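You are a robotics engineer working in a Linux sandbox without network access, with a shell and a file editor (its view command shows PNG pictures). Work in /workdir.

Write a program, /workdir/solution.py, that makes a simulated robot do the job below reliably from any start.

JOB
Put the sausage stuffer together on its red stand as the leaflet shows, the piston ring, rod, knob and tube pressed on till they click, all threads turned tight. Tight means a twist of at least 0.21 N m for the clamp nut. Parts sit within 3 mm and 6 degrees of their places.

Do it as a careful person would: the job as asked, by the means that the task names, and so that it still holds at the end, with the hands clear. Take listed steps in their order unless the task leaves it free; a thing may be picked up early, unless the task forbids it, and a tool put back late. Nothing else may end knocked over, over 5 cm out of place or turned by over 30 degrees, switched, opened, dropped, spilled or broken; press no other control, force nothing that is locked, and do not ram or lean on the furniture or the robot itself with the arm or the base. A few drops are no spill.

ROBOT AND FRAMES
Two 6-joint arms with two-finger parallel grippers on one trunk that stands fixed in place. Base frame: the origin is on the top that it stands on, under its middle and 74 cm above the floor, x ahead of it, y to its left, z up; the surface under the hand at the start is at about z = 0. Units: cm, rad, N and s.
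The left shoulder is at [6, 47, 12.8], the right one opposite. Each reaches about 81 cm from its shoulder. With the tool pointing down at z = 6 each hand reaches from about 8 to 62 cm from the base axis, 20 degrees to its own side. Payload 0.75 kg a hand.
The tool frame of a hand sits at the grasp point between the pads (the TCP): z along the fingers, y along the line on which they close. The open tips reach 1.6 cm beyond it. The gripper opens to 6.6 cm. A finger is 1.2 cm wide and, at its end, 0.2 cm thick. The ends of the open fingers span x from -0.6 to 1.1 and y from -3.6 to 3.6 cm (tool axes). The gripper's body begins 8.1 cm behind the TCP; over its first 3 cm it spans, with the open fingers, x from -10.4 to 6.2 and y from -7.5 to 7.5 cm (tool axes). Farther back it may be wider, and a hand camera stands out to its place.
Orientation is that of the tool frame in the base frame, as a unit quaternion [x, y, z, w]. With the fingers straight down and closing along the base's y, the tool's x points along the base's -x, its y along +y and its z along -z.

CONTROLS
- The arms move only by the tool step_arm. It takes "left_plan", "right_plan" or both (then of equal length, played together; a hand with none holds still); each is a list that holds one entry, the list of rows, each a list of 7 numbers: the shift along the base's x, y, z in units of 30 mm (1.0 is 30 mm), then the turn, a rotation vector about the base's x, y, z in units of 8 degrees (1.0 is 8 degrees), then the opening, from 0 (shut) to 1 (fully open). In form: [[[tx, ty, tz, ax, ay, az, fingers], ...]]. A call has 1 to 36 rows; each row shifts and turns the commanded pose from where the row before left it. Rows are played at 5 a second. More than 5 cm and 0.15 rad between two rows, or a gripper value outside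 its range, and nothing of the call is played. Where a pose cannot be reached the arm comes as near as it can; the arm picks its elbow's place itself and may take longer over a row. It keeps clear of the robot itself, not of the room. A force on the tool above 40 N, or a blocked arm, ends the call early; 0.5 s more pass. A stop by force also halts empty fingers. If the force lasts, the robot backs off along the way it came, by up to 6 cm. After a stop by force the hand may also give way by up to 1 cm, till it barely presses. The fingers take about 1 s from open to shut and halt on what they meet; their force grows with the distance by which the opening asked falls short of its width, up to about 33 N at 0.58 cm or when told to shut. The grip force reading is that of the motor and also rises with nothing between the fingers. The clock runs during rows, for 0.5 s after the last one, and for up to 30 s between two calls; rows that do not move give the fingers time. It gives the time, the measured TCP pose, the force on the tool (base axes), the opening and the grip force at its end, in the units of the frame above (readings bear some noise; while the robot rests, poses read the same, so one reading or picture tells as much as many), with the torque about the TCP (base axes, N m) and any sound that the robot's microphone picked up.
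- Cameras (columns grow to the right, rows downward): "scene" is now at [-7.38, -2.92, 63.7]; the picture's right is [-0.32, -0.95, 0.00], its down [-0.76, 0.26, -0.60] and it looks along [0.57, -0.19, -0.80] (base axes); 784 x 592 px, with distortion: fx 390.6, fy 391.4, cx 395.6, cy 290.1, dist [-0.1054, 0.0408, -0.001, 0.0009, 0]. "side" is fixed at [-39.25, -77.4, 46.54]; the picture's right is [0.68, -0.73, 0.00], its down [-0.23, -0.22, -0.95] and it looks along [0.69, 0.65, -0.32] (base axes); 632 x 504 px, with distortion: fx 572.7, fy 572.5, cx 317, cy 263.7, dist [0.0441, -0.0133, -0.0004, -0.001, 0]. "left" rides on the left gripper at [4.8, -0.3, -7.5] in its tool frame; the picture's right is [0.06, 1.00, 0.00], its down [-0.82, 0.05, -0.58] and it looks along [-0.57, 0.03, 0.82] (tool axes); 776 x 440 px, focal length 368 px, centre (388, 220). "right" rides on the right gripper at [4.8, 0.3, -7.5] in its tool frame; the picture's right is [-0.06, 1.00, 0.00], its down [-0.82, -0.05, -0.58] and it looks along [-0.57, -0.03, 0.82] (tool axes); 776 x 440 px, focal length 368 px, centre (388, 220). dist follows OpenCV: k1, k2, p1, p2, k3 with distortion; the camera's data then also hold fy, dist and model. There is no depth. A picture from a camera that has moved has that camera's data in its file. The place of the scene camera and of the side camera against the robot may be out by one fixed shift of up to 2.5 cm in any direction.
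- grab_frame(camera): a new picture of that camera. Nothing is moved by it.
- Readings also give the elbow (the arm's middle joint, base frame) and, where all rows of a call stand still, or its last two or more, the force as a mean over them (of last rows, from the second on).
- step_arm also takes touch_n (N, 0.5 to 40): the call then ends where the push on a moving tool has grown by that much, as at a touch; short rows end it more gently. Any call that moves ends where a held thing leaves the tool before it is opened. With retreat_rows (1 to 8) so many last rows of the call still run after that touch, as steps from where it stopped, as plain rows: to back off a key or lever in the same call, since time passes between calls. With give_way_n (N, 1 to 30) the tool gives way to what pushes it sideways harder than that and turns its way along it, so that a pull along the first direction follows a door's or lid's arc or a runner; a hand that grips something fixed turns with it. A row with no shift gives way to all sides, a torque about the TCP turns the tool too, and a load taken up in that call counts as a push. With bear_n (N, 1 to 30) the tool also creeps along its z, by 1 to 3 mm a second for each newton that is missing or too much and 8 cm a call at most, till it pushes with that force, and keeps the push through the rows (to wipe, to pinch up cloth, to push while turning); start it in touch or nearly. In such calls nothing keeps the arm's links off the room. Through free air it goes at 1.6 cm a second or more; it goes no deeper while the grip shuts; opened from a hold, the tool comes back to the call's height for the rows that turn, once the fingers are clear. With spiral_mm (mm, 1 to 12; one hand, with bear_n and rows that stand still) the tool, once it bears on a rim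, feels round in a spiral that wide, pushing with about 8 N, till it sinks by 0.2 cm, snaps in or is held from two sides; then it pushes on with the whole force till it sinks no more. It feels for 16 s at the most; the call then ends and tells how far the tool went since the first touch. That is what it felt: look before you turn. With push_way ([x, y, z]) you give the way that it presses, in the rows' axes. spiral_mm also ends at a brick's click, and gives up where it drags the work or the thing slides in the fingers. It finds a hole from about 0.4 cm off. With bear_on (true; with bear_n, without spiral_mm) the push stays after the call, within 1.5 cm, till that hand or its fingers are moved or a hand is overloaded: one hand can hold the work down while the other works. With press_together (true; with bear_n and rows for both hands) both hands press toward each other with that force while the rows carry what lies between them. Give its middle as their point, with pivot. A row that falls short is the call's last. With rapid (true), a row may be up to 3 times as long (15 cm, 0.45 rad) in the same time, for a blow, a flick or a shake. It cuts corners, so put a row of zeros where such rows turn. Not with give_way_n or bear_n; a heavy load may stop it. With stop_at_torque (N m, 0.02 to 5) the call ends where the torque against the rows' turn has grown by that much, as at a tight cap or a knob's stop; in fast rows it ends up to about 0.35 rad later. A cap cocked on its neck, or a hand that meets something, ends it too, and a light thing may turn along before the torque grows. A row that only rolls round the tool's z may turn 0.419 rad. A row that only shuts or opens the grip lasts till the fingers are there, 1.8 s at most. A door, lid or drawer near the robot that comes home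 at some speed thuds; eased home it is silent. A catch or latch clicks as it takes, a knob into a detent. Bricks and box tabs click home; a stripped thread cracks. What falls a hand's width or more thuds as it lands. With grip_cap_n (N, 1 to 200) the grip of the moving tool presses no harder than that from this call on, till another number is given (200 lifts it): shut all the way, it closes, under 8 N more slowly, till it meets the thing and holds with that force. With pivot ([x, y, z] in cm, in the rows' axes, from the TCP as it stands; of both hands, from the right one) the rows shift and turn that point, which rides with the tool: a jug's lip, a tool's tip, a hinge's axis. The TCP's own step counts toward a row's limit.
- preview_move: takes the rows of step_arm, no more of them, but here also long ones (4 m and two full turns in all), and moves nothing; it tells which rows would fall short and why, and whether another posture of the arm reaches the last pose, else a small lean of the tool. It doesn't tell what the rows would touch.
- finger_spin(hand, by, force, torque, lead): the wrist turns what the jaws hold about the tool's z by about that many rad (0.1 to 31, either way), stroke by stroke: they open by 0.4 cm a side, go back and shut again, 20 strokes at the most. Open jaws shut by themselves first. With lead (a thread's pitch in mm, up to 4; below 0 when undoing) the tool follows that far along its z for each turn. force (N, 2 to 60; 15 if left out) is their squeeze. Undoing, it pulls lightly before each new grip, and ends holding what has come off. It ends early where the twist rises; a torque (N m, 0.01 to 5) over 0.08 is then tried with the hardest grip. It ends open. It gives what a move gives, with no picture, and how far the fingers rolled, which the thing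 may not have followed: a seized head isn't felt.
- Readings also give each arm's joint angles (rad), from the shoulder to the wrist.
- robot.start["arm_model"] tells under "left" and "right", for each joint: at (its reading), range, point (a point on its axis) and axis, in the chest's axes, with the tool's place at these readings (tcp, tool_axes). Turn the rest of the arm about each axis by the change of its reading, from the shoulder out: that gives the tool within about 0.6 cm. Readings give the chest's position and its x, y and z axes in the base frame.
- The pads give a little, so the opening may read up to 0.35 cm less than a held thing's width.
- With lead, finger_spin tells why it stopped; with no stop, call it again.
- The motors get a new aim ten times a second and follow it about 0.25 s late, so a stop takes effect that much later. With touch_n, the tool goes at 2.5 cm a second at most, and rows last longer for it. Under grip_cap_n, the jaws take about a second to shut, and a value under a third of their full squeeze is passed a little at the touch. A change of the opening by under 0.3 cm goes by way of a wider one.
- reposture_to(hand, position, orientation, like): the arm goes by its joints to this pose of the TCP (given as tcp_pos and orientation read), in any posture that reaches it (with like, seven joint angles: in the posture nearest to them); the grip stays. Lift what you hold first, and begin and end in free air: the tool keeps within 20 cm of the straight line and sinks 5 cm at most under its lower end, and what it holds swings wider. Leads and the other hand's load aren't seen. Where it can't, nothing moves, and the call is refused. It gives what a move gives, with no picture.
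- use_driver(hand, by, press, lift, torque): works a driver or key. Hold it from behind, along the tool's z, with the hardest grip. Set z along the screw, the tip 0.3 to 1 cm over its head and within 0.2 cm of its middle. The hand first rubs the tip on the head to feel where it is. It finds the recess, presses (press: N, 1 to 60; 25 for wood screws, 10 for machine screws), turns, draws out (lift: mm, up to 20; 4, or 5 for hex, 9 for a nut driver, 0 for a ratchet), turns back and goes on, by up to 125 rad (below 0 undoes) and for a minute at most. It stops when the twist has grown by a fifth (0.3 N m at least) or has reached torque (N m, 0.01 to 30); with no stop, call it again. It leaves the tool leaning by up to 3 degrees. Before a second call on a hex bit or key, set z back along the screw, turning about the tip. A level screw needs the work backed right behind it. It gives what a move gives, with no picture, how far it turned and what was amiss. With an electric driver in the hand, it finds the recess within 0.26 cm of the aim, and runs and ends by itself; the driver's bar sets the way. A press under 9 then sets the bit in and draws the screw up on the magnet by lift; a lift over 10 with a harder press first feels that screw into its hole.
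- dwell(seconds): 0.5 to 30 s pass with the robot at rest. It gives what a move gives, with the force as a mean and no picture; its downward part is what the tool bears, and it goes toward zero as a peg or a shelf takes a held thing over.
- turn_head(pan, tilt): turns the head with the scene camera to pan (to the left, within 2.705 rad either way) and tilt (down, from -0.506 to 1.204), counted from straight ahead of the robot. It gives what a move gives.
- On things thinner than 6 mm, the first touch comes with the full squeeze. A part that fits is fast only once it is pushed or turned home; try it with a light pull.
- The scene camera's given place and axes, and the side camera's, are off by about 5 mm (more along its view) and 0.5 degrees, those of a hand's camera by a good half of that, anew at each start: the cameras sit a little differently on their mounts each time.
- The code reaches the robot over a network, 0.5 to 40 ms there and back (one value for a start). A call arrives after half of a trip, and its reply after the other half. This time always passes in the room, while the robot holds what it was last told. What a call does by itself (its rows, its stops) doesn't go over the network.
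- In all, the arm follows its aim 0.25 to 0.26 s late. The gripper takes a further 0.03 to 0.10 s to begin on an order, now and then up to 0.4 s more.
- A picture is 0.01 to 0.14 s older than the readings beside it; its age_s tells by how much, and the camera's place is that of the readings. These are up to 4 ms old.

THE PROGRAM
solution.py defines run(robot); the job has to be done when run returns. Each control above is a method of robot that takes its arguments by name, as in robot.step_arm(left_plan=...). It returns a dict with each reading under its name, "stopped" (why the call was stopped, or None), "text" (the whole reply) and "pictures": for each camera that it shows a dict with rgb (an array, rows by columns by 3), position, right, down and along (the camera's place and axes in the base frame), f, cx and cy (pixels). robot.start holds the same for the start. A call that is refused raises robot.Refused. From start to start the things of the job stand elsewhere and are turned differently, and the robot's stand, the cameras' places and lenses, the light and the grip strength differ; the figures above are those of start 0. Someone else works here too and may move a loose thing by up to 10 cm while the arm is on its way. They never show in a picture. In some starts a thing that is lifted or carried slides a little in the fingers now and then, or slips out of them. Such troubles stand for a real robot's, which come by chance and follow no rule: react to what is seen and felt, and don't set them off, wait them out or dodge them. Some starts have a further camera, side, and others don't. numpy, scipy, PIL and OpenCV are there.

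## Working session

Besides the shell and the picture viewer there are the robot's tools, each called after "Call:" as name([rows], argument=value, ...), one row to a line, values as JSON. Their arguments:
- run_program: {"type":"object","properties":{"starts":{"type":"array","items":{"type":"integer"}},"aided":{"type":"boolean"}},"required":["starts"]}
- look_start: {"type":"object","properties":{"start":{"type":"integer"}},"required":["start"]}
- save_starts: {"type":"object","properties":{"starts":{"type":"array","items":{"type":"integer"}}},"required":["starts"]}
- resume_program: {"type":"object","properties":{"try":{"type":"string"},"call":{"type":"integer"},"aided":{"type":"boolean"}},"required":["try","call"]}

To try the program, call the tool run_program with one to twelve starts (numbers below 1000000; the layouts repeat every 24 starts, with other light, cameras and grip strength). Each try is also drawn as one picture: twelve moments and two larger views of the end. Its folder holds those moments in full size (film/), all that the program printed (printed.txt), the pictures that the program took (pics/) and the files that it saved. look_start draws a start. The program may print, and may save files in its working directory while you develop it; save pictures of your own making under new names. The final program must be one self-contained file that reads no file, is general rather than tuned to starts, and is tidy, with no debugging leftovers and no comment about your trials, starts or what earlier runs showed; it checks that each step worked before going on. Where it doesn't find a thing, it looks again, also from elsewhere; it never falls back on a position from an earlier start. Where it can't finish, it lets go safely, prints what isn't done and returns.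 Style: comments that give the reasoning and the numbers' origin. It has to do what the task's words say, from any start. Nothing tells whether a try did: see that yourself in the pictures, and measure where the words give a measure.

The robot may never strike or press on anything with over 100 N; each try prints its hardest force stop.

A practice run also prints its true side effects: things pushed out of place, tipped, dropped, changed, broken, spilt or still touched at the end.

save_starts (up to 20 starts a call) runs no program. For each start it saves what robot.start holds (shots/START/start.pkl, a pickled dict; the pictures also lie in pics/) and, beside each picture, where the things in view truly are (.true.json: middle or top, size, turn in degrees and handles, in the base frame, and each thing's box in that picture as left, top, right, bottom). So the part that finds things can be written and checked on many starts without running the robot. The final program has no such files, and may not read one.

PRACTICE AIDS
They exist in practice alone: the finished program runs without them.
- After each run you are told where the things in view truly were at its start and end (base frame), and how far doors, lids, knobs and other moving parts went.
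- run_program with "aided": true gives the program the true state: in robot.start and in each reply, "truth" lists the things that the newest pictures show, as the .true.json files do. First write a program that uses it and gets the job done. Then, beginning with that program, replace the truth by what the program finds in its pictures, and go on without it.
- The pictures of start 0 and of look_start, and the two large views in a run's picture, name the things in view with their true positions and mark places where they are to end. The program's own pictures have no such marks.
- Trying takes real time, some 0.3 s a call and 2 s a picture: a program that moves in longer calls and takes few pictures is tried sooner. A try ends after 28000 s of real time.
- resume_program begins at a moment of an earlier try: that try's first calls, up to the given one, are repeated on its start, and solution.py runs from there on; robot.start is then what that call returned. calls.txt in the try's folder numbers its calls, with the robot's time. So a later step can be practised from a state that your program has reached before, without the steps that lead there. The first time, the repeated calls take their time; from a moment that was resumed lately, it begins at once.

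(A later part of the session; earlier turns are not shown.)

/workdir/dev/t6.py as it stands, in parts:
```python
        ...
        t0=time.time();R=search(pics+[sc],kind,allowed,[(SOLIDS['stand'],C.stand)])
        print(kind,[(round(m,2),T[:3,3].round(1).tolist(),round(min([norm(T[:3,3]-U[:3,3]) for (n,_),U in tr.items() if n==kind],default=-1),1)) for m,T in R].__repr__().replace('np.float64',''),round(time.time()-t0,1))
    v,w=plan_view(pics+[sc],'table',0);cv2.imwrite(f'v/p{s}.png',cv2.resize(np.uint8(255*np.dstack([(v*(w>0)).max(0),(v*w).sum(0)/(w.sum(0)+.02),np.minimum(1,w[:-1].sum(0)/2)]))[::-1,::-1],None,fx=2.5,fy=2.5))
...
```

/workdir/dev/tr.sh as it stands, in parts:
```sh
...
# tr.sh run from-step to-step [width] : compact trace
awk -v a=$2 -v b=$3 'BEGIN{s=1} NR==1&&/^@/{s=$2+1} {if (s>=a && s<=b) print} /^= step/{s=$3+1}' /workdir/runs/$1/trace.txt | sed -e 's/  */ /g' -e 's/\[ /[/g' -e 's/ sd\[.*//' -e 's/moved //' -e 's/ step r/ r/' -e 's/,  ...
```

Call:
run_program(starts=[0,1,2,3,4,5,6,7,8,9,10,11], aided=true)

```text
start 0: the program ran to its end; ended at 362 s after 217 calls; force stops 0; side effects: none; picture: runs/051_start0/film.png
truly, at the start (base frame, cm): base seal middle [31.4, -47.0, 2.0], turned 89.0 degrees; stuffer barrel middle [42.1, -4.0, 6.3], turned -154.0 degrees; piston middle [14.8, -3.5, 1.7], turned 92.0 degrees; yoke bar middle [20.2, -33.0, 0.6], turned -20.0 degrees; guide bush middle [20.3, -24.4, 1.0], turned 6.0 degrees; piston ring middle [40.7, -47.3, 2.1], turned 89.0 degrees; push rod middle [48.2, -47.5, 8.3], turned 89.0 degrees; clamp nut middle [30.0, -8.6, 0.8], turned -50.0 degrees; clamp nut middle [36.0, 5.9, 0.8], turned 88.0 degrees; palm knob middle [26.8, -16.4, 1.7], turned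 33.0 degrees; stuffing tube middle [43.2, -35.6, 1.2], turned -60.0 degrees; walnut base middle [32.4, 41.7, 5.7], turned -90.0 degrees; candle middle [29.9, 67.0, 4.4], turned 90.0 degrees; candle middle [36.9, 67.0, 4.4], turned 90.0 degrees; candle cup middle [45.4, 34.2, 1.6], turned 90.0 degrees; candle middle [43.9, 67.0, 4.4], turned 90.0 degrees
truly, at the end (base frame, cm): base seal middle [36.0, -20.7, 4.9], turned 145.0 degrees; stuffer barrel middle [35.8, -20.8, 11.4], turned -134.0 degrees; piston middle [35.8, -20.8, 6.8], turned 69.0 degrees; yoke bar middle [35.9, -20.7, 18.2], turned 90.0 degrees; guide bush middle [35.8, -20.8, 18.7], turned -12.0 degrees; piston ring middle [35.8, -20.8, 6.4], turned 78.0 degrees; push rod middle [35.8, -20.8, 14.4], turned 135.0 degrees; clamp nut middle [30.0, -8.6, 0.8], turned -50.0 degrees; clamp nut middle [36.0, 5.9, 0.8], turned 88.0 degrees; palm knob middle [26.8, -16.4, 1.7], turned 33.0 degrees; stuffing tube middle [43.2, -35.6, 1.2], turned -60.0 degrees; leaflet middle [61.1, -18.5, 13.3], turned -88.0 degrees; walnut base middle [32.4, 41.7, 5.7], turned -90.0 degrees; candle middle [29.9, 67.0, 4.4], turned 90.0 degrees; parts rest middle [39.1, -47.2, 1.9], turned -1.0 degrees; candle middle [36.9, 67.0, 4.4], turned 90.0 degrees
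DROP yoke at 3.56
mount yoke: let fall on purpose
HUNT yoke 3 views truth ([-0.8, 0.6, 18.2], 0) found [-0.   0.1 18.1] 1
Traceback (most recent call last):
SystemError: stopped on purpose

start 1: the program ran to its end; ended at 779 s after 272 calls; force stops 0; side effects: none; picture: runs/051_start1/film.png
truly, at the start (base frame, cm): base seal middle [25.3, -38.9, 2.0], turned 80.0 degrees; stuffer barrel middle [26.0, 7.0, 6.3], turned 93.0 degrees; piston middle [37.9, -1.6, 1.7], turned 129.0 degrees; yoke bar middle [16.8, -29.6, 0.6], turned -175.0 degrees; guide bush middle [21.3, -3.0, 1.0], turned 137.0 degrees; piston ring middle [34.4, -40.5, 2.1], turned 80.0 degrees; push rod middle [41.8, -41.7, 8.3], turned 80.0 degrees; clamp nut middle [42.5, -13.4, 0.8], turned -70.0 degrees; clamp nut middle [19.1, -21.3, 0.8], turned 147.0 degrees; palm knob middle [9.1, -10.3, 1.7], turned 99.0 degrees; stuffing tube middle [40.4, -28.2, 1.2], turned -58.0 degrees; walnut base middle [27.4, 46.7, 5.7], turned -90.0 degrees; candle cup middle [40.4, 39.2, 1.6], turned 90.0 degrees; leaflet middle [57.3, 46.7, 13.3], turned -90.0 degrees; parts rest middle [33.0, -40.2, 1.9], turned -10.0 degrees; candle middle [31.9, 72.0, 4.4], turned 90.0 degrees
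truly, at the end (base frame, cm): base seal middle [30.9, -15.7, 4.9], turned 174.0 degrees; stuffer barrel middle [30.9, -15.7, 11.4], turned 84.0 degrees; piston middle [30.8, -15.8, 6.9], turned 119.0 degrees; yoke bar middle [30.3, -15.7, 21.0], turned -90.0 degrees; guide bush middle [21.3, -3.0, 1.0], turned 137.0 degrees; piston ring middle [30.8, -15.8, 6.4], turned 105.0 degrees; push rod middle [30.6, -15.8, 14.5], turned 119.0 degrees; clamp nut middle [42.5, -13.4, 0.8], turned -70.0 degrees; clamp nut middle [19.1, -21.3, 0.8], turned 147.0 degrees; palm knob middle [9.1, -10.3, 1.7], turned 99.0 degrees; stuffing tube middle [40.4, -28.2, 1.2], turned -58.0 degrees; walnut base middle [27.4, 46.7, 5.7], turned -90.0 degrees; candle cup middle [40.4, 39.2, 1.6], turned 90.0 degrees; leaflet middle [57.3, 46.7, 13.3], turned -90.0 degrees; parts rest middle [32.9, -40.2, 1.9], turned -10.0 degrees; candle middle [31.9, 72.0, 4.4], turned 90.0 degrees
mount yoke: the yoke can't be reached
HUNT yoke 3 views truth ([-1.7, 0.2, 21.0], 38) found [-0.7  0.1 21.1] 36
mount yoke: the yoke can't be reached
HUNT yoke 6 views truth ([-1.7, 0.2, 21.0], 38) found [-0.5  0.1 20.9] 36
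mount yoke: the yoke can't be reached
HUNT yoke 6 views truth ([-1.7, 0.2, 21.0], 38) found [-0.5  0.1 21. ] 36
mount yoke: the yoke can't be reached
Not done: mount yoke, mount bush, mount nut 1, run_down nut 1, mount nut 2, run_down nut 2, tighten nut 2, tighten nut 1, tighten nut 2, mount knob, mount tube

start 2: the program ran to its end; ended at 365 s after 224 calls; force stops 0; side effects: none; picture: runs/051_start2/film.png
truly, at the start (base frame, cm): base seal middle [29.7, -47.0, 2.0], turned 101.0 degrees; stuffer barrel middle [33.5, -5.9, 6.3], turned -142.0 degrees; piston middle [14.6, -13.9, 1.7], turned -32.0 degrees; yoke bar middle [13.1, -31.0, 0.6], turned 174.0 degrees; guide bush middle [20.8, 6.0, 1.0], turned -68.0 degrees; piston ring middle [38.8, -45.3, 2.1], turned 101.0 degrees; push rod middle [46.2, -43.9, 8.3], turned 101.0 degrees; clamp nut middle [30.7, 5.8, 0.8], turned 114.0 degrees; clamp nut middle [45.5, -9.8, 0.8], turned 123.0 degrees; palm knob middle [46.8, -22.5, 1.7], turned 12.0 degrees; stuffing tube middle [44.7, -31.9, 1.2], turned -65.0 degrees; walnut base middle [32.4, 41.7, 5.7], turned -90.0 degrees; parts rest middle [37.4, -45.5, 1.9], turned 11.0 degrees; candle middle [29.9, 67.0, 4.4], turned 90.0 degrees; candle middle [36.9, 67.0, 4.4], turned 90.0 degrees; candle cup middle [45.4, 34.2, 1.6], turned 90.0 degrees
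truly, at the end (base frame, cm): base seal middle [35.9, -20.7, 4.9], turned 154.0 degrees; stuffer barrel middle [36.0, -20.8, 11.4], turned -151.0 degrees; piston middle [36.1, -20.8, 6.8], turned -48.0 degrees; yoke bar middle [36.0, -20.7, 18.2], turned -90.0 degrees; guide bush middle [36.0, -20.7, 18.7], turned -99.0 degrees; piston ring middle [36.1, -20.8, 6.4], turned -174.0 degrees; push rod middle [36.1, -20.8, 14.4], turned 139.0 degrees; clamp nut middle [30.7, 5.8, 0.8], turned 114.0 degrees; clamp nut middle [45.5, -9.8, 0.8], turned 123.0 degrees; palm knob middle [46.8, -22.5, 1.7], turned 12.0 degrees; stuffing tube middle [44.7, -31.9, 1.2], turned -65.0 degrees; leaflet middle [62.3, -20.8, 13.3], turned -90.0 degrees; walnut base middle [32.4, 41.7, 5.7], turned -90.0 degrees; candle middle [29.9, 67.0, 4.4], turned 90.0 degrees; parts rest middle [37.4, -45.5, 1.9], turned 11.0 degrees; candle middle [36.9, 67.0, 4.4], turned 90.0 degrees
DROP yoke at 4.7
mount yoke: let fall on purpose
HUNT yoke 3 views truth ([0.5, -0.3, 18.2], 0) found [ 0.2  0.  18.1] 1
Traceback (most recent call last):
SystemError: stopped on purpose

start 3: the program ran to its end; ended at 1132 s after 453 calls; force stops 0; side effects: none; picture: runs/051_start3/film.png
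truly, at the start (base frame, cm): base seal middle [21.7, -44.4, 2.0], turned 69.0 degrees; stuffer barrel middle [16.4, -0.4, 6.3], turned 85.0 degrees; piston middle [25.4, 5.0, 1.7], turned 17.0 degrees; yoke bar middle [22.5, -13.0, 0.6], turned 24.0 degrees; guide bush middle [46.5, -21.6, 1.0], turned 8.0 degrees; piston ring middle [30.4, -47.7, 2.1], turned 69.0 degrees; push rod middle [37.4, -50.3, 8.3], turned 69.0 degrees; clamp nut middle [35.1, -5.3, 0.8], turned 51.0 degrees; clamp nut middle [37.8, 1.7, 0.8], turned 122.0 degrees; palm knob middle [19.5, -25.8, 1.7], turned 14.0 degrees; stuffing tube middle [39.6, -33.4, 1.2], turned -98.0 degrees; walnut base middle [32.4, 41.7, 5.7], turned -90.0 degrees; parts rest middle [29.0, -47.1, 1.9], turned -21.0 degrees; leaflet middle [62.3, 41.7, 13.3], turned -90.0 degrees; candle cup middle [45.4, 34.2, 1.6], turned 90.0 degrees; candle middle [36.9, 67.0, 4.4], turned 90.0 degrees
truly, at the end (base frame, cm): base seal middle [35.9, -20.7, 4.9], turned 110.0 degrees; stuffer barrel middle [35.9, -20.8, 11.4], turned 73.0 degrees; piston middle [36.0, -20.8, 6.8], turned -4.0 degrees; yoke bar middle [35.9, -20.9, 18.2], turned 90.0 degrees; guide bush middle [35.9, -20.8, 18.7], turned 22.0 degrees; piston ring middle [36.0, -20.8, 6.4], turned 108.0 degrees; push rod middle [36.0, -20.8, 14.4], turned 121.0 degrees; clamp nut middle [35.1, -5.3, 0.8], turned 51.0 degrees; clamp nut middle [24.2, -9.7, 0.8], turned 5.0 degrees; palm knob middle [19.5, -25.8, 1.7], turned 14.0 degrees; stuffing tube middle [39.6, -33.4, 1.2], turned -98.0 degrees; walnut base middle [32.4, 41.7, 5.7], turned -90.0 degrees; leaflet middle [62.3, -20.8, 13.3], turned -90.0 degrees; leaflet middle [62.3, 41.7, 13.3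], turned -90.0 degrees; candle cup middle [45.4, 34.2, 1.6], turned 90.0 degrees; candle middle [36.9, 67.0, 4.4], turned 90.0 degrees
mount yoke: the yoke is nowhere to be seen
HUNT yoke 21 views truth ([0.2, 0.3, 18.2], 0) found None None
mount yoke: the yoke is nowhere to be seen
HUNT yoke 4 views truth ([0.2, 0.3, 18.2], 0) found [ 1.1 -0.1  0.1] 11
mount yoke: the yoke can't be reached
HUNT yoke 6 views truth ([0.2, 0.3, 18.2], 0) found [ 0.1 -0.  18.1] 0
Traceback (most recent call last):
SystemError: stopped on purpose

start 4: the program ran to its end; ended at 319 s after 188 calls; force stops 0; side effects: none; picture: runs/051_start4/film.png
truly, at the start (base frame, cm): base seal middle [25.7, -48.0, 2.0], turned 95.0 degrees; stuffer barrel middle [47.1, -3.8, 6.3], turned -58.0 degrees; piston middle [23.5, -15.3, 1.7], turned 135.0 degrees; yoke bar middle [34.2, -3.8, 0.6], turned -179.0 degrees; guide bush middle [31.0, 5.5, 1.0], turned 179.0 degrees; piston ring middle [34.9, -47.2, 2.1], turned 95.0 degrees; push rod middle [42.4, -46.6, 8.3], turned 95.0 degrees; clamp nut middle [22.1, -5.5, 0.8], turned -170.0 degrees; clamp nut middle [45.2, 5.2, 0.8], turned -2.0 degrees; palm knob middle [24.1, -29.2, 1.7], turned -109.0 degrees; stuffing tube middle [36.7, -36.4, 1.2], turned -84.0 degrees; walnut base middle [32.4, 41.7, 5.7], turned -90.0 degrees; parts rest middle [33.4, -47.3, 1.9], turned 5.0 degrees; leaflet middle [62.3, 41.7, 13.3], turned -90.0 degrees; candle cup middle [45.4, 34.2, 1.6], turned 90.0 degrees; candle middle [36.9, 67.0, 4.4], turned 90.0 degrees
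truly, at the end (base frame, cm): base seal middle [35.9, -20.7, 4.9], turned 150.0 degrees; stuffer barrel middle [35.9, -20.8, 11.4], turned 11.0 degrees; piston middle [35.9, -20.7, 6.8], turned 128.0 degrees; yoke bar middle [35.9, -20.8, 18.2], turned -90.0 degrees; guide bush middle [35.9, -20.7, 18.7], turned 161.0 degrees; piston ring middle [35.9, -20.7, 6.4], turned 178.0 degrees; push rod middle [35.9, -20.7, 14.4], turned 146.0 degrees; clamp nut middle [22.1, -5.5, 0.8], turned -170.0 degrees; clamp nut middle [45.2, 5.2, 0.8], turned -2.0 degrees; palm knob middle [24.1, -29.2, 1.7], turned -109.0 degrees; stuffing tube middle [36.7, -36.4, 1.2], turned -84.0 degrees; walnut base middle [32.4, 41.7, 5.7], turned -90.0 degrees; leaflet middle [62.3, -20.8, 13.3], turned -90.0 degrees; leaflet middle [62.3, 41.7, 13.3], turned -90.0 degrees; candle cup middle [45.4, 34.2, 1.6], turned 90.0 degrees; candle middle [36.9, 67.0, 4.4], turned 90.0 degrees
DROP yoke at 1.6
mount yoke: let fall on purpose
HUNT yoke 3 views truth ([-0.3, 0.2, 18.2], 0) found [ 0.   0.  18.2] 0
Traceback (most recent call last):
SystemError: stopped on purpose

start 5: the program ran to its end; ended at 420 s after 227 calls; force stops 0; side effects: none; picture: runs/051_start5/film.png
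truly, at the start (base frame, cm): base seal middle [20.5, -39.8, 2.0], turned 73.0 degrees; stuffer barrel middle [38.4, 4.1, 6.3], turned 70.0 degrees; piston middle [15.3, -7.2, 1.7], turned -50.0 degrees; yoke bar middle [15.4, -18.9, 0.6], turned 176.0 degrees; guide bush middle [27.6, -4.8, 1.0], turned -76.0 degrees; piston ring middle [29.4, -42.5, 2.1], turned 73.0 degrees; push rod middle [36.6, -44.8, 8.3], turned 73.0 degrees; clamp nut middle [37.4, -5.8, 0.8], turned 47.0 degrees; clamp nut middle [16.5, 0.5, 0.8], turned -117.0 degrees; palm knob middle [20.9, -26.7, 1.7], turned 124.0 degrees; stuffing tube middle [31.6, -28.4, 1.2], turned -88.0 degrees; leaflet middle [57.3, 46.7, 13.3], turned -90.0 degrees; candle cup middle [40.4, 39.2, 1.6], turned 90.0 degrees; parts rest middle [28.0, -42.1, 1.9], turned -17.0 degrees; walnut base middle [27.4, 46.7, 5.7], turned -90.0 degrees; candle middle [38.9, 72.0, 4.4], turned 90.0 degrees
truly, at the end (base frame, cm): base seal middle [31.0, -15.7, 4.9], turned 105.0 degrees; stuffer barrel middle [31.0, -15.8, 11.4], turned 71.0 degrees; piston middle [30.9, -15.7, 6.8], turned -72.0 degrees; yoke bar middle [30.8, -15.7, 18.2], turned -90.0 degrees; guide bush middle [30.9, -15.8, 18.7], turned -135.0 degrees; piston ring middle [30.9, -15.7, 6.4], turned -147.0 degrees; push rod middle [30.9, -15.7, 14.4], turned 124.0 degrees; clamp nut middle [37.4, -5.8, 0.8], turned 47.0 degrees; clamp nut middle [16.5, 0.5, 0.8], turned -117.0 degrees; palm knob middle [20.9, -26.7, 1.7], turned 124.0 degrees; stuffing tube middle [31.6, -28.4, 1.2], turned -88.0 degrees; leaflet middle [57.3, 46.7, 13.3], turned -90.0 degrees; candle cup middle [40.4, 39.2, 1.6], turned 90.0 degrees; leaflet middle [56.9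, -14.1, 13.3], turned -90.0 degrees; walnut base middle [27.4, 46.7, 5.7], turned -90.0 degrees; parts rest middle [27.9, -42.1, 1.9], turned -17.0 degrees
mount ring: the ring doesn't go in
mount ring: there is nothing between the fingers
HUNT ring 3 views truth ([-9.5, 7.7, 0.4], 0) found [-8.3  7.1  0.3] 0
DROP yoke at 1.6
mount yoke: let fall on purpose
HUNT yoke 6 views truth ([-1.0, 0.9, 18.2], 0) found [ 0.1 -0.  18.1] 5
Traceback (most recent call last):
SystemError: stopped on purpose

start 6: the program ran to its end; ended at 434 s after 259 calls; force stops 0; side effects: none; picture: runs/051_start6/film.png
truly, at the start (base frame, cm): base seal middle [19.2, -40.0, 2.0], turned 87.0 degrees; stuffer barrel middle [46.5, -17.0, 6.3], turned -166.0 degrees; piston middle [11.2, -14.8, 1.7], turned -149.0 degrees; yoke bar middle [26.3, -9.2, 0.6], turned -115.0 degrees; guide bush middle [46.5, 5.4, 1.0], turned 82.0 degrees; piston ring middle [28.5, -40.5, 2.1], turned 87.0 degrees; push rod middle [36.0, -41.0, 8.3], turned 87.0 degrees; clamp nut middle [30.6, -27.5, 0.8], turned -74.0 degrees; clamp nut middle [28.3, 1.8, 0.8], turned 52.0 degrees; palm knob middle [39.0, -3.0, 1.7], turned 8.0 degrees; stuffing tube middle [44.0, -25.9, 1.2], turned -74.0 degrees; walnut base middle [32.4, 46.7, 5.7], turned -90.0 degrees; candle cup middle [45.4, 39.2, 1.6], turned 90.0 degrees; parts rest middle [27.0, -40.4, 1.9], turned -3.0 degrees; leaflet middle [62.3, 46.7, 13.3], turned -90.0 degrees; candle middle [36.9, 72.0, 4.4], turned 90.0 degrees
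truly, at the end (base frame, cm): base seal middle [36.0, -15.8, 4.9], turned 109.0 degrees; stuffer barrel middle [36.0, -15.8, 11.4], turned -132.0 degrees; piston middle [36.0, -15.9, 6.8], turned -167.0 degrees; yoke bar middle [36.0, -15.7, 18.2], turned -90.0 degrees; guide bush middle [36.0, -15.8, 18.7], turned 118.0 degrees; piston ring middle [36.0, -15.9, 6.4], turned 109.0 degrees; push rod middle [36.0, -15.9, 14.4], turned 121.0 degrees; clamp nut middle [30.6, -27.5, 0.8], turned -74.0 degrees; clamp nut middle [28.3, 1.8, 0.8], turned 52.0 degrees; palm knob middle [39.0, -3.0, 1.7], turned 8.0 degrees; stuffing tube middle [44.0, -25.9, 1.2], turned -74.0 degrees; walnut base middle [32.4, 46.7, 5.7], turned -90.0 degrees; candle cup middle [45.4, 39.2, 1.6], turned 90.0 degrees; leaflet middle [62.3, 46.7, 13.3], turned -90.0 degrees; leaflet middle [62.3, -15.8, 13.3], turned -90.0 degrees; parts rest middle [26.9, -40.4, 1.9], turned -3.0 degrees
DROP yoke at 4.7
mount yoke: let fall on purpose
HUNT yoke 6 views truth ([0.1, -0.2, 18.2], 0) found [-0.1  0.  18.1] 2
Traceback (most recent call last):
SystemError: stopped on purpose

start 7: the program ran to its end; ended at 337 s after 207 calls; force stops 0; side effects: none; picture: runs/051_start7/film.png
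truly, at the start (base frame, cm): base seal middle [23.6, -38.9, 2.0], turned 92.0 degrees; stuffer barrel middle [41.4, 6.4, 6.3], turned -36.0 degrees; piston middle [31.2, 4.5, 1.7], turned -89.0 degrees; yoke bar middle [9.7, -21.1, 0.6], turned -31.0 degrees; guide bush middle [39.5, -3.9, 1.0], turned -174.0 degrees; piston ring middle [32.8, -38.6, 2.1], turned 92.0 degrees; push rod middle [40.3, -38.4, 8.3], turned 92.0 degrees; clamp nut middle [26.8, -3.6, 0.8], turned 71.0 degrees; clamp nut middle [21.2, -23.9, 0.8], turned 142.0 degrees; palm knob middle [40.8, -18.5, 1.7], turned -135.0 degrees; stuffing tube middle [37.9, -27.9, 1.2], turned -63.0 degrees; walnut base middle [27.4, 46.7, 5.7], turned -90.0 degrees; parts rest middle [31.3, -38.6, 1.9], turned 2.0 degrees; candle cup middle [40.4, 39.2, 1.6], turned 90.0 degrees; leaflet middle [57.3, 46.7, 13.3], turned -90.0 degrees; candle middle [31.9, 72.0, 4.4], turned 90.0 degrees
truly, at the end (base frame, cm): base seal middle [30.9, -15.8, 4.9], turned 105.0 degrees; stuffer barrel middle [30.9, -15.8, 11.4], turned -33.0 degrees; piston middle [30.9, -15.7, 6.8], turned -78.0 degrees; yoke bar middle [30.9, -15.8, 18.2], turned -90.0 degrees; guide bush middle [30.9, -15.8, 18.7], turned -175.0 degrees; piston ring middle [30.9, -15.7, 6.4], turned 103.0 degrees; push rod middle [30.9, -15.7, 14.4], turned 132.0 degrees; clamp nut middle [26.8, -3.6, 0.8], turned 71.0 degrees; clamp nut middle [21.2, -23.9, 0.8], turned 142.0 degrees; palm knob middle [40.8, -18.5, 1.7], turned -135.0 degrees; stuffing tube middle [37.9, -27.9, 1.2], turned -63.0 degrees; leaflet middle [57.3, -15.8, 13.3], turned -90.0 degrees; walnut base middle [27.4, 46.7, 5.7], turned -90.0 degrees; parts rest middle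 [31.3, -38.6, 1.9], turned 2.0 degrees; candle cup middle [40.4, 39.2, 1.6], turned 90.0 degrees; leaflet middle [57.3, 46.7, 13.3], turned -90.0 degrees
DROP yoke at 3.56
mount yoke: let fall on purpose
HUNT yoke 3 views truth ([-0.2, -0.0, 18.2], 0) found [ 0.  -0.  18.2] 1
Traceback (most recent call last):
SystemError: stopped on purpose

start 8: the program ran to its end; ended at 411 s after 239 calls; force stops 0; side effects: none; picture: runs/051_start8/film.png
truly, at the start (base frame, cm): base seal middle [23.5, -39.6, 2.0], turned 82.0 degrees; stuffer barrel middle [37.7, 5.5, 6.3], turned 154.0 degrees; piston middle [21.0, -24.4, 1.7], turned -8.0 degrees; yoke bar middle [15.8, -7.2, 0.6], turned -138.0 degrees; guide bush middle [29.4, 8.2, 1.0], turned 178.0 degrees; piston ring middle [32.8, -40.8, 2.1], turned 82.0 degrees; push rod middle [40.2, -41.8, 8.3], turned 82.0 degrees; clamp nut middle [27.4, -1.8, 0.8], turned 51.0 degrees; clamp nut middle [23.6, 9.2, 0.8], turned 150.0 degrees; palm knob middle [40.7, -19.8, 1.7], turned 77.0 degrees; stuffing tube middle [33.4, -28.8, 1.2], turned -67.0 degrees; leaflet middle [57.3, 46.7, 13.3], turned -90.0 degrees; candle cup middle [40.4, 39.2, 1.6], turned 90.0 degrees; parts rest middle [31.3, -40.6, 1.9], turned -8.0 degrees; walnut base middle [27.4, 46.7, 5.7], turned -90.0 degrees; candle middle [38.9, 72.0, 4.4], turned 90.0 degrees
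truly, at the end (base frame, cm): base seal middle [30.9, -15.7, 4.9], turned 156.0 degrees; stuffer barrel middle [30.8, -15.8, 11.4], turned 159.0 degrees; piston middle [30.9, -15.8, 6.8], turned -18.0 degrees; yoke bar middle [31.0, -15.8, 18.2], turned -90.0 degrees; guide bush middle [30.9, -15.8, 18.7], turned 158.0 degrees; piston ring middle [30.9, -15.8, 6.4], turned -47.0 degrees; push rod middle [30.9, -15.8, 14.4], turned 123.0 degrees; clamp nut middle [27.4, -1.8, 0.8], turned 51.0 degrees; clamp nut middle [23.6, 9.2, 0.8], turned 150.0 degrees; palm knob middle [40.7, -19.8, 1.7], turned 77.0 degrees; stuffing tube middle [33.4, -28.8, 1.2], turned -67.0 degrees; leaflet middle [57.3, 46.7, 13.3], turned -90.0 degrees; leaflet middle [55.2, -17.8, 13.3], turned -91.0 degrees; candle cup middle [40.4, 39.2, 1.6], turned 90.0 degrees; walnut base middle [27.4, 46.7, 5.7], turned -90.0 degrees; parts rest middle [31.2, -40.7, 1.9], turned -8.0 degrees
mount seal: there is nothing between the fingers
HUNT seal 3 views truth ([-19.8, 2.5, 1.0], 165) found [-19.5   2.4   1.4] 14
mount ring: the ring doesn't go in
DROP yoke at 4.7
mount yoke: let fall on purpose
HUNT yoke 3 views truth ([-0.3, 0.4, 18.2], 0) found [ 0.1 -0.  18.2] 1
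Traceback (most recent call last):
SystemError: stopped on purpose

start 9: the program ran to its end; ended at 338 s after 202 calls; force stops 0; side effects: none; picture: runs/051_start9/film.png
truly, at the start (base frame, cm): base seal middle [10.2, -33.5, 2.0], turned 88.0 degrees; stuffer barrel middle [30.0, 2.9, 6.3], turned -96.0 degrees; piston middle [20.4, -1.5, 1.7], turned 177.0 degrees; yoke bar middle [12.5, -21.6, 0.6], turned 168.0 degrees; guide bush middle [39.1, -5.0, 1.0], turned 68.0 degrees; piston ring middle [19.5, -33.9, 2.1], turned 88.0 degrees; push rod middle [27.0, -34.2, 8.3], turned 88.0 degrees; clamp nut middle [12.4, -8.3, 0.8], turned 118.0 degrees; clamp nut middle [12.7, -14.2, 0.8], turned -51.0 degrees; palm knob middle [23.9, -11.4, 1.7], turned 71.0 degrees; stuffing tube middle [36.8, -27.6, 1.2], turned -53.0 degrees; walnut base middle [27.4, 46.7, 5.7], turned -90.0 degrees; candle cup middle [40.4, 39.2, 1.6], turned 90.0 degrees; leaflet middle [57.3, 46.7, 13.3], turned -90.0 degrees; parts rest middle [18.0, -33.8, 1.9], turned -2.0 degrees; candle middle [31.9, 72.0, 4.4], turned 90.0 degrees
truly, at the end (base frame, cm): base seal middle [30.9, -15.7, 4.9], turned 67.0 degrees; stuffer barrel middle [30.9, -15.7, 11.4], turned -93.0 degrees; piston middle [30.9, -15.8, 6.8], turned 172.0 degrees; yoke bar middle [30.9, -15.9, 18.2], turned -90.0 degrees; guide bush middle [30.8, -15.9, 18.7], turned 74.0 degrees; piston ring middle [30.9, -15.8, 6.4], turned 95.0 degrees; push rod middle [30.9, -15.8, 14.4], turned 107.0 degrees; clamp nut middle [12.4, -8.3, 0.8], turned 118.0 degrees; clamp nut middle [12.7, -14.2, 0.8], turned -51.0 degrees; palm knob middle [23.9, -11.4, 1.7], turned 71.0 degrees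; stuffing tube middle [36.8, -27.6, 1.2], turned -53.0 degrees; leaflet middle [55.4, -14.8, 13.3], turned -88.0 degrees; walnut base middle [27.4, 46.7, 5.7], turned -90.0 degrees; parts rest middle [18.0, -33.9, 1.9], turned -2.0 degrees; candle cup middle [40.4, 39.2, 1.6], turned 90.0 degrees; leaflet middle [57.3, 46.7, 13.3], turned -90.0 degrees
DROP yoke at 1.6
mount yoke: let fall on purpose
HUNT yoke 3 views truth ([-0.9, 0.5, 18.2], 0) found [ 0.1 -0.  18.2] 2
Traceback (most recent call last):
SystemError: stopped on purpose

start 10: the program ran to its end; ended at 483 s after 238 calls; force stops 0; side effects: none; picture: runs/051_start10/film.png
truly, at the start (base frame, cm): base seal middle [30.9, -43.6, 2.0], turned 93.0 degrees; stuffer barrel middle [37.5, 4.6, 6.3], turned 179.0 degrees; piston middle [46.9, 4.6, 1.7], turned 31.0 degrees; yoke bar middle [27.0, -31.5, 0.6], turned -9.0 degrees; guide bush middle [20.3, -20.2, 1.0], turned 171.0 degrees; piston ring middle [40.2, -43.0, 2.1], turned 93.0 degrees; push rod middle [47.7, -42.6, 8.3], turned 93.0 degrees; clamp nut middle [18.6, -12.6, 0.8], turned 112.0 degrees; clamp nut middle [30.4, -6.1, 0.8], turned -166.0 degrees; palm knob middle [12.4, -0.2, 1.7], turned 1.0 degrees; stuffing tube middle [44.0, -23.0, 1.2], turned -58.0 degrees; walnut base middle [32.4, 46.7, 5.7], turned -90.0 degrees; candle cup middle [45.4, 39.2, 1.6], turned 90.0 degrees; leaflet middle [62.3, 46.7, 13.3], turned -90.0 degrees; parts rest middle [38.7, -43.1, 1.9], turned 3.0 degrees; candle middle [36.9, 72.0, 4.4], turned 90.0 degrees
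truly, at the end (base frame, cm): base seal middle [35.9, -15.8, 4.9], turned 131.0 degrees; stuffer barrel middle [35.9, -15.9, 11.4], turned -26.0 degrees; piston middle [36.0, -15.8, 6.8], turned 15.0 degrees; yoke bar middle [35.9, -15.8, 18.2], turned 90.0 degrees; guide bush middle [36.0, -15.8, 18.7], turned -167.0 degrees; piston ring middle [36.0, -15.8, 6.4], turned 107.0 degrees; push rod middle [36.0, -15.8, 14.4], turned 129.0 degrees; clamp nut middle [18.6, -12.6, 0.8], turned 112.0 degrees; clamp nut middle [30.4, -6.1, 0.8], turned -166.0 degrees; palm knob middle [12.4, -0.2, 1.7], turned 1.0 degrees; stuffing tube middle [44.0, -23.0, 1.2], turned -58.0 degrees; walnut base middle [32.4, 46.7, 5.7], turned -90.0 degrees; candle cup middle [45.4, 39.2, 1.6], turned 90.0 degrees; leaflet middle [62.3, -15.8, 13.3], turned -90.0 degrees; leaflet middle [62.3, 46.7, 13.3], turned -90.0 degrees; candle middle [36.9, 72.0, 4.4], turned 90.0 degrees
mount bush: there is nothing between the fingers
HUNT bush 3 views truth ([-20.7, -0.6, 1.0], 180) found [-20.1  -0.7   1.1] 172
mount bush: the bush needs another grip
HUNT bush 3 views truth ([-10.5, 6.2, 1.2], 64) found [-9.8  6.   1.2] 65
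mount bush: the bush needs another grip
HUNT bush 3 views truth ([-18.7, 10.4, 1.0], 0) found [-18.   10.3   1. ] 0
Traceback (most recent call last):
SystemError: stopped on purpose

start 11: the program ran to its end; ended at 409 s after 224 calls; force stops 0; side effects: none; picture: runs/051_start11/film.png
truly, at the start (base frame, cm): base seal middle [26.1, -42.1, 2.0], turned 99.0 degrees; stuffer barrel middle [24.8, -0.8, 6.3], turned -167.0 degrees; piston middle [35.1, 0.8, 1.7], turned -25.0 degrees; yoke bar middle [18.2, -30.6, 0.6], turned -4.0 degrees; guide bush middle [47.3, -1.5, 1.0], turned 161.0 degrees; piston ring middle [35.3, -40.7, 2.1], turned 99.0 degrees; push rod middle [42.8, -39.6, 8.3], turned 99.0 degrees; clamp nut middle [15.6, 10.0, 0.8], turned 125.0 degrees; clamp nut middle [25.3, -17.5, 0.8], turned 38.0 degrees; palm knob middle [46.3, 8.7, 1.7], turned -58.0 degrees; stuffing tube middle [42.8, -27.4, 1.2], turned -36.0 degrees; walnut base middle [32.4, 46.7, 5.7], turned -90.0 degrees; candle cup middle [45.4, 39.2, 1.6], turned 90.0 degrees; candle middle [29.9, 72.0, 4.4], turned 90.0 degrees; candle middle [36.9, 72.0, 4.4], turned 90.0 degrees; parts rest middle [33.9, -40.9, 1.9], turned 9.0 degrees
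truly, at the end (base frame, cm): base seal middle [36.0, -15.7, 4.9], turned 140.0 degrees; stuffer barrel middle [36.0, -15.8, 11.4], turned -176.0 degrees; piston middle [36.0, -15.8, 6.8], turned -33.0 degrees; yoke bar middle [35.9, -15.8, 18.2], turned 90.0 degrees; guide bush middle [36.0, -15.8, 18.7], turned -135.0 degrees; piston ring middle [36.0, -15.8, 6.4], turned 105.0 degrees; push rod middle [36.0, -15.8, 14.4], turned 137.0 degrees; clamp nut middle [15.6, 10.0, 0.8], turned 125.0 degrees; clamp nut middle [25.3, -17.5, 0.8], turned 38.0 degrees; palm knob middle [46.3, 8.7, 1.7], turned -58.0 degrees; stuffing tube middle [42.8, -27.4, 1.2], turned -36.0 degrees; walnut base middle [32.4, 46.7, 5.7], turned -90.0 degrees; leaflet middle [62.3, -15.8, 13.3], turned -90.0 degrees; parts rest middle [33.8, -40.9, 1.9], turned 9.0 degrees; candle cup middle [45.4, 39.2, 1.6], turned 90.0 degrees; candle middle [29.9, 72.0, 4.4], turned 90.0 degrees
DROP yoke at 4.7
mount yoke: let fall on purpose
HUNT yoke 6 views truth ([-3.9, -1.1, 18.1], 9) found [-4.6 -0.9 18. ] 11
Traceback (most recent call last):
SystemError: stopped on purpose
```

```bash
cd /workdir && for s in 0 1 2 3 4 5 6 7 8 9 11; do echo "== $s"; grep -E "threaded|askew yoke|^HUNT yoke|^mount yoke" runs/051_start$s/trace.txt | cut -c1-150 | head -$([ $s = 3 ] && echo 14 || echo 5); done; diff -r src_050 src | grep -c '^[<>]'
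```

```text
== 0
mount yoke: let fall on purpose
    fit search_askew yoke share 0.36 moved mm[-2.52 -1.03  9.91] deg[5.63 1.6  1.51] at[-2.29  3.94  2.69] axis[ 1.75 -5.57]
    fit search_askew yoke share 0.54 moved mm[-0.39  1.36 -8.26] deg[-1.32 -3.93  0.96] at[-2.08  4.18  0.87] axis[-3.95  1.23]
    fit search_askew yoke share 0.28 moved mm[-1.11 -3.39  4.36] deg[-0.86 -1.27 -7.22] at[-2.14  3.7   2.13] axis[-1.22  0.92]
    fit search_askew yoke share 0.25 moved mm[ 2.99 -5.45 -4.42] deg[-1.16  7.57  3.26] at[-0.64  1.41 19.25] axis[7.49 1.48]
== 1
mount yoke: let fall on purpose
    fit search_askew yoke share 0.26 moved mm[ -3.66 -11.57   0.39] deg[-3.98 -4.55 -2.34] at[-0.87 -1.09 21.02] axis[-4.49  4.03]
    fit search_askew yoke share 0.12 moved mm[1.02 2.68 0.74] deg[-0.57 -6.9   4.67] at[-0.42  0.34 21.06] axis[-6.9   0.24]
    fit search_askew yoke share 0.24 moved mm[-3.89  3.72 -4.06] deg[-5.37  3.91  4.07] at[-0.91  0.44 20.58] axis[3.67 5.53]
    fit search_askew yoke share 0.21 moved mm[-4.97 -0.37 -5.68] deg[ 2.2  16.13  2.43] at[-0.57 -5.09 -1.99] axis[15.97 -1.7 ]
== 2
mount yoke: let fall on purpose
    fit search_askew yoke share 0.25 moved mm[-1.85 -1.13  2.41] deg[1.71 3.5  2.06] at[-1.06  1.93 19.92] axis[ 3.52 -1.68]
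    fit search_askew yoke share 0.20 moved mm[-1.52  3.46 11.13] deg[-6.85 -1.07 -0.42] at[-1.02  2.39 20.79] axis[-0.99  6.85]
    fit search_askew yoke share 0.35 moved mm[3.5  5.56 4.35] deg[-2.12  1.3  -4.74] at[-0.52  2.6  20.12] axis[1.4  2.05]
    fit search_askew yoke share 0.23 moved mm[-0.63 -6.74  0.35] deg[ 3.29 -5.29 -1.44] at[-0.53 -2.23 18.52] axis[-5.35 -3.18]
== 3
mount yoke: let fall on purpose
    fit search_askew yoke share 0.18 moved mm[ 1.69  1.12 -3.48] deg[-0.63 10.41  1.9 ] at[-0.13 -4.56 -2.08] axis[10.33  0.86]
    fit search_askew yoke share 0.16 moved mm[-11.57  -2.78  -1.6 ] deg[ 0.31 -0.2  -0.4 ] at[-1.46 -4.96 -1.9 ] axis[-0.2  -0.31]
    fit search_askew yoke share 0.08 moved mm[11.8   5.04  0.9 ] deg[-1.1   2.57 -3.87] at[ 0.88 -4.16 -1.65] axis[2.6  1.03]
    fit search_askew yoke share 0.28 moved mm[11.94 -4.82 -1.44] deg[ 1.31 -1.84  1.47] at[ 0.64  0.92 17.81] axis[-1.82 -1.35]
    fit search_askew yoke share 0.13 moved mm[-0.74  5.9   2.79] deg[ 3.14 -6.73  3.92] at[-0.63  1.99 18.23] axis[-6.57 -3.4 ]
    fit search_askew yoke share 0.26 moved mm[ 5.28 -2.24  1.03] deg[ 1.27 -2.61  4.92] at[-0.03  1.18 18.05] axis[-2.55 -1.4 ]
    fit search_askew yoke share 0.36 moved mm[ 9.53 -1.92  8.66] deg[2.84 5.25 2.5 ] at[-1.01  3.91  2.75] axis[ 5.32 -2.68]
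    fit search_askew yoke share 0.47 moved mm[  0.44   1.48 -14.09] deg[-3.9  -7.86  0.97] at[-1.92  4.24  0.48] axis[-7.89  3.76]
    fit search_askew yoke share 0.27 moved mm[ 3.71 -3.99  4.7 ] deg[ 0.46 15.6  -5.51] at[-1.59  3.7   2.35] axis[15.37 -1.1 ]
    fit search_askew yoke share 0.25 moved mm[ 4.87 -5.66 -0.9 ] deg[ 6.14 -5.62  7.4 ] at[ 0.07 -2.12 17.94] axis[-5.14 -6.5 ]
    fit search_askew yoke share 0.10 moved mm[-4.66 -4.15 -4.36] deg[-0.98 -1.1   1.24] at[-0.89 -1.97 17.59] axis[-1.12  0.96]
    fit search_askew yoke share 0.34 moved mm[ 8.21 -0.57 -8.39] deg[-0.97 -6.01 -1.6 ] at[ 0.4  -1.61 17.19] axis[-5.99  1.02]
    fit search_askew yoke share 0.26 moved mm[ 1.83 -2.12 -1.05] deg[2.2  3.93 0.55] at[-0.04  2.41 19.16] axis[ 3.95 -2.15]
== 4
mount yoke: let fall on purpose
    fit search_askew yoke share 0.22 moved mm[ 2.65 -7.86  6.68] deg[-4.96 -5.27 -1.31] at[-0.9   2.43 19.9 ] axis[-5.23  4.98]
    fit search_askew yoke share 0.26 moved mm[7.45 8.56 3.4 ] deg[1.05 1.8  2.06] at[-0.43  4.07 19.58] axis[ 1.83 -1.01]
    fit search_askew yoke share 0.32 moved mm[2.59 7.05 2.34] deg[-3.43  5.57 -1.28] at[-0.92  3.92 19.47] axis[5.58 3.39]
    fit search_askew yoke share 0.25 moved mm[-1.31 -6.77  4.04] deg[4.64 0.47 1.59] at[-0.24 -2.12 18.17] axis[ 0.56 -4.62]
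== 5
mount yoke: let fall on purpose
    fit search_askew yoke share 0.20 moved mm[-8.16  0.69  2.5 ] deg[-0.12  1.36  7.95] at[-0.56  1.85 18.21] axis[1.34 0.25]
    fit search_askew yoke share 0.12 moved mm[-6.21  1.63  8.14] deg[ 5.27 -5.47 -2.22] at[-0.37  1.95 18.77] axis[-5.42 -5.29]
    fit search_askew yoke share 0.32 moved mm[ 0.32 -0.74  5.53] deg[-0.12 -4.22 -3.91] at[ 0.29  1.73 18.51] axis[-4.22  0.16]
    fit search_askew yoke share 0.25 moved mm[-4.5   0.14 -6.27] deg[ 0.85 15.6   0.05] at[-0.54 -5.24 -2.12] axis[15.42 -0.45]
== 6
mount yoke: let fall on purpose
    fit search_askew yoke share 0.32 moved mm[-4.84  4.16 -6.19] deg[ 2.86 15.84  0.82] at[-0.66 -5.34 -1.56] axis[15.63 -2.79]
    fit search_askew yoke share 0.35 moved mm[ 4.54  5.91 -6.16] deg[  2.94 -10.04  -1.27] at[ 0.28 -5.17 -1.56] axis[-10.03  -2.76]
    fit search_askew yoke share 0.37 moved mm[13.94  1.87  1.79] deg[ 1.49  3.84 -1.43] at[ 1.21 -5.57 -0.76] axis[ 3.81 -1.56]
    fit search_askew yoke share 0.26 moved mm[-5.56 -8.09  8.46] deg[ 2.15 -0.57 -0.62] at[-1.87 -4.71 18.79] axis[-0.6  -2.14]
== 7
mount yoke: let fall on purpose
    fit search_askew yoke share 0.17 moved mm[-11.91  -4.23  -3.63] deg[ 1.92 -1.2   2.43] at[-1.43 -5.03 -2.16] axis[-1.17 -1.94]
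    fit search_askew yoke share 0.18 moved mm[15.27 -1.   -5.32] deg[-0.61 -5.19  3.41] at[ 1.29 -4.73 -2.33] axis[-5.19  0.48]
    fit search_askew yoke share 0.07 moved mm[10.82  4.58  1.69] deg[-1.24  3.14 -3.36] at[ 0.85 -4.17 -1.63] axis[3.18 1.13]
    fit search_askew yoke share 0.23 moved mm[-10.92   1.24  -3.19] deg[-4.01 -1.06  0.55] at[-1.45 -0.02 17.88] axis[-1.05  4.01]
== 8
mount yoke: let fall on purpose
    fit search_askew yoke share 0.16 moved mm[ 1.62  5.5  -4.47] deg[-0.42 13.86  0.06] at[ 0.39 -5.17 -2.04] axis[13.71  0.73]
    fit search_askew yoke share 0.38 moved mm[ 6.87  6.5  -7.64] deg[  5.86 -12.33  -1.97] at[ 0.91 -5.06 -2.36] axis[-12.18  -5.87]
    fit search_askew yoke share 0.22 moved mm[2.06 3.82 6.89] deg[ 0.54 -0.53  1.77] at[-0.52  1.83 18.85] axis[-0.51 -0.55]
    fit search_askew yoke share 0.14 moved mm[-2.45  1.    3.3 ] deg[ 1.77 -9.15  1.35] at[-0.96  1.54 18.49] axis[-9.05 -2.07]
== 9
mount yoke: let fall on purpose
    fit search_askew yoke share 0.18 moved mm[ 2.85 -6.76 -2.91] deg[-0.87  3.72 -3.79] at[ 0.53  1.06 17.91] axis[3.73 0.81]
    fit search_askew yoke share 0.09 moved mm[-8.7  -2.01 -1.54] deg[ 1.12 -6.06 -0.14] at[-0.64  1.52 18.04] axis[-6.03 -1.22]
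    fit search_askew yoke share 0.31 moved mm[-4.18 -3.34  6.42] deg[-1.62 -1.34 -7.77] at[-0.18  1.39 18.84] axis[-1.26  1.68]
    fit search_askew yoke share 0.13 moved mm[-11.76  -1.79  -5.56] deg[-0.21  4.59 -0.45] at[-1.4  -5.32 -1.31] axis[4.59 0.27]
== 11
mount yoke: let fall on purpose
    fit search_askew yoke share 0.22 moved mm[10.66 -4.48  0.12] deg[-5.87 -0.95  3.97] at[-3.82  0.02 15.36] axis[-1.11  5.82]
    fit search_askew yoke share 0.26 moved mm[ 3.78 -6.41 -6.57] deg[-4.42 -0.81  6.81] at[-4.5  -0.17 14.69] axis[-1.04  4.37]
    fit search_askew yoke share 0.22 moved mm[6.54 8.37 7.81] deg[ 3.1   3.08 -4.48] at[-4.22  1.31 16.13] axis[ 2.93 -3.24]
    fit search_askew yoke share 0.46 moved mm[13.74  3.   -8.56] deg[ 3.92 -8.28  1.01] at[ 1.84 -5.57  1.85] axis[-8.23 -3.92]
32
```

```bash
cd /workdir && cp final_048.py solution.py && for s in 0 1 2 3 4 5 6 7 8 9 11; do echo "== $s: $(grep -E "^    threaded|^    askew yoke|^    search yoke in [369] |^HUNT yoke" runs/051_start$s/trace.txt | sed -e 's/  */ /g' -e 's/np.float64//g' -e 's/array//' | cut -c1-75 | head -7 | tr '\n' ';')"; done
```

```text
== 0:  askew yoke in 3: 0.55[ 36.6 -21.3 17.6]z1.00;HUNT yoke 3 views truth ([-0.8, 0.6, 18.2], 0) found [-0. 0.1 18.1] 1;
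== 1:  askew yoke in 3: ; threaded cpu 12.1 [((0.82), ([ 31.79, -15.77, 20.48]))];HUNT yoke 6 views truth ([-1.7, 0.2, 21.0], 38) found [-0.5 0.1 20.9] 37; askew yoke in 3: ; threaded cpu 11.6 [((0.77), ([ 31.77, -15.77, 20.42]))];HUNT yoke 6 views truth ([-1.7, 0.2, 21.0], 38) found [-0.5 0.1 20.9] 32; askew yoke in 3: ;
== 2:  askew yoke in 3: 0.57[ 35.7 -20.4 17.6]z1.00;HUNT yoke 3 views truth ([0.5, -0.3, 18.2], 0) found [ 0.2 0. 18.1] 1;
== 3:  askew yoke in 3: ;HUNT yoke 3 views truth ([0.2, 0.3, 18.2], 0) found [-2.2 24.5 0.6] 0; askew yoke in 1: ; askew yoke in 3: ; askew yoke in 3: ; askew yoke in 1: ; askew yoke in 3: ;
== 4:  askew yoke in 3: 0.52[ 36.2 -21. 17.6]z1.00;HUNT yoke 3 views truth ([-0.3, 0.2, 18.2], 0) found [ 0. 0. 18.2] 0;
== 5:  askew yoke in 3: ; threaded cpu 11.6 [((0.82), ([ 31.91, -16.77, 17.57]))];HUNT yoke 6 views truth ([-1.0, 0.9, 18.2], 0) found [ 0.1 -0. 18.1] 5;
== 6:  askew yoke in 3: ; threaded cpu 12.0 [((0.79), ([ 35.74, -15.5 , 17.57]))];HUNT yoke 6 views truth ([0.1, -0.2, 18.2], 0) found [-0.1 0. 18.1] 2;
== 7:  askew yoke in 3: 0.52[ 31.1 -15.8 17.6]z1.00;HUNT yoke 3 views truth ([-0.2, -0.0, 18.2], 0) found [ 0. -0. 18.2] 1;
== 8:  askew yoke in 3: 0.58[ 31.3 -16.2 17.6]z1.00;HUNT yoke 3 views truth ([-0.3, 0.4, 18.2], 0) found [ 0.1 -0. 18.2] 1;
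== 9:  askew yoke in 3: 0.51[ 31.9 -16.5 17.7]z1.00;HUNT yoke 3 views truth ([-0.9, 0.5, 18.2], 0) found [ 0.1 -0. 18.2] 2;
== 11:  askew yoke in 3: ; threaded cpu 12.1 []; askew yoke in 3: 0.76[ 30.8 -16.4 17.5]z0.98;HUNT yoke 6 views truth ([-3.9, -1.1, 18.1], 9) found [-4.6 -0.9 18. ] 11;
```

```bash
cd /workdir && awk '/DROP yoke/{f=1} f' runs/051_start3/trace.txt | grep -v -E "fit search_askew|fit search_threaded|pic truth|^  #" | sed -e 's/  */ /g' | cut -c1-170 | head -50; echo; grep -n -E "^> pick|^> lay_down|has been moved|put aside" runs/051_start3/trace.txt | tr '\n' ';' | cut -c1-900
```

```text
DROP yoke at 3.56
mount yoke: let fall on purpose
> hunt ['yoke'] cpu46
 search yoke in 3: 0.49[33.5 3.3 -0. ]z1.0 0.41[33.5 1.7 0. ]z1.0 0.33[33.4 6.3 0. ]z1.0
 askew yoke in 3: 
HUNT yoke 3 views truth ([0.2, 0.3, 18.2], 0) found [-2.2 24.5 0.6] 0
> pick ['nut 1', 2.5] cpu77
 fit confirm nut share 0.76 moved mm[ 0.58 -0.16 -3. ] deg[ 0. -0.02 -0. ] at[ 1.88 22.4 -0.3 ] axis[-0.01 0.01]
 settled [-0.52 0.57 0.78]
mount yoke: the nut 1 has to be put aside first
> lay_down [] cpu79
 fit firm nut share 0.62 moved mm[-0.13 -0.2 0.16] deg[-0.02 0.02 0.01] at[-11.69 10.96 3.77] axis[-0.19 -0.21]
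 fit loose nut share 0.68 moved mm[-0.12 -0.19 0.15] deg[-0.03 0.03 0.04] at[-11.69 10.96 3.76] axis[-0.18 -0.2 ]
 fit loose nut share 0.66 moved mm[-0.39 -0.68 0.58] deg[-1.84 0.91 -0.06] at[-11.72 10.91 3.81] axis[0.69 1.61]
> pick ['yoke', 2.5] cpu79
 fit confirm yoke share 0.12 moved mm[-1.47 10.75 1.59] deg[0.02 0.01 2.29] at[-2.49 25.53 0.16] axis[ 0.04 -0.02]
 fit confirm yoke share 0.12 moved mm[-0.55 7.11 0.76] deg[2.26 6.73 0.4 ] at[-2.4 25.17 0.08] axis[ 6.76 -2.19]
mount yoke: the yoke has been moved
> hunt ['yoke'] cpu80
 search yoke in 1: 
 askew yoke in 1: 
 search yoke in 4: 0.17[ 37.3 -26.8 -0. ]z1.0 0.07[ 34. -26.7 -0. ]z1.0
 askew yoke in 3: 
 search yoke in 7: 0.14[ 37.2 -26.7 0. ]z1.0 0.13[ 34.1 -26.7 0. ]z1.0
 askew yoke in 3: 
 search yoke in 8: 0.18[ 39.6 -22.5 -0. ]z1.0 0.14[ 37.2 -26.7 0. ]z1.0 0.13[ 34.1 -26.7 0. ]z1.0
 askew yoke in 1: 
 search yoke in 11: 0.14[ 37.2 -26.7 0. ]z1.0 0.13[ 34.1 -26.7 0. ]z1.0 0.10[ 37.3 -15.2 -0. ]z1.0
 askew yoke in 3: 
 search yoke in 14: 0.18[ 37. -15.6 0. ]z1.0 0.14[ 37.2 -26.7 0. ]z1.0 0.13[ 34.1 -26.7 0. ]z1.0
 askew yoke in 3: 
 search yoke in 17: 0.14[ 33.8 -26.7 0. ]z1.0 0.13[ 37.2 -26.7 0. ]z1.0 0.11[ 37. -15.6 -0. ]z1.0
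 askew yoke in 3: 
 search yoke in 20: 0.14[ 33.8 -26.7 0. ]z1.0 0.13[ 37.2 -26.7 0. ]z1.0 0.11[ 37. -15.6 -0. ]z1.0
 askew yoke in 3: 
 search yoke in 21: 0.14[ 33.8 -26.7 0. ]z1.0 0.13[ 37.2 -26.7 0. ]z1.0 0.11[ 37. -15.6 -0. ]z1.0
 askew yoke in 1: 
HUNT yoke 21 views truth ([0.2, 0.3, 18.2], 0) found None None
mount yoke: the yoke is nowhere to be seen
> hunt ['yoke'] cpu157
 search yoke in 1: 
 askew yoke in 1: 
 search yoke in 4: 0.16[ 37.3 -26.8 -0. ]z1.0 0.08[ 34. -26.7 0. ]z1.0
 askew yoke in 3: 
 search yoke in 7: 0.13[ 37.2 -26.7 0. ]z1.0 0.13[ 34.1 -26.7 0. ]z1.0
 askew yoke in 3: 
 search yoke in 8: 0.16[ 39.7 -22.6 -0. ]z1.0 0.13[ 37.2 -26.7 0. ]z1.0 0.13[ 34.1 -26.7 0. ]z1.0
 askew yoke in 1: 
 search yoke in 11: 0.13[ 37.2 -26.7 0. ]z1.0 0.13[ 34.1 -26.7 0. ]z1.0 0.10[ 37.3 -15.3 -0. ]z1.0
 askew yoke in 3: 

35:> pick ['seal', 2.5] cpu16;79:> pick ['piston', 2.5] cpu21;126:> pick ['ring', 2.5] cpu25;177:> pick ['rod', 5] cpu31;238:> pick ['rod', 0.4] cpu34;267:> pick ['rod', 0.4] cpu36;303:> pick ['barrel', 2.5] cpu38;352:> pick ['yoke', 2.5] cpu43;421:> pick ['nut 1', 2.5] cpu77;431:mount yoke: the nut 1 has to be put aside first;432:> lay_down [] cpu79;441:> pick ['yoke', 2.5] cpu79;446:mount yoke: the yoke has been moved;883:> pick ['yoke', 2.5] cpu377;964:> pick ['bush', 2.5] cpu405;
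```

View /workdir/runs/051_start1/film/11.png

```text
The path /workdir/runs/051_start1/film/11.png does not exist. Please provide a valid path.
```

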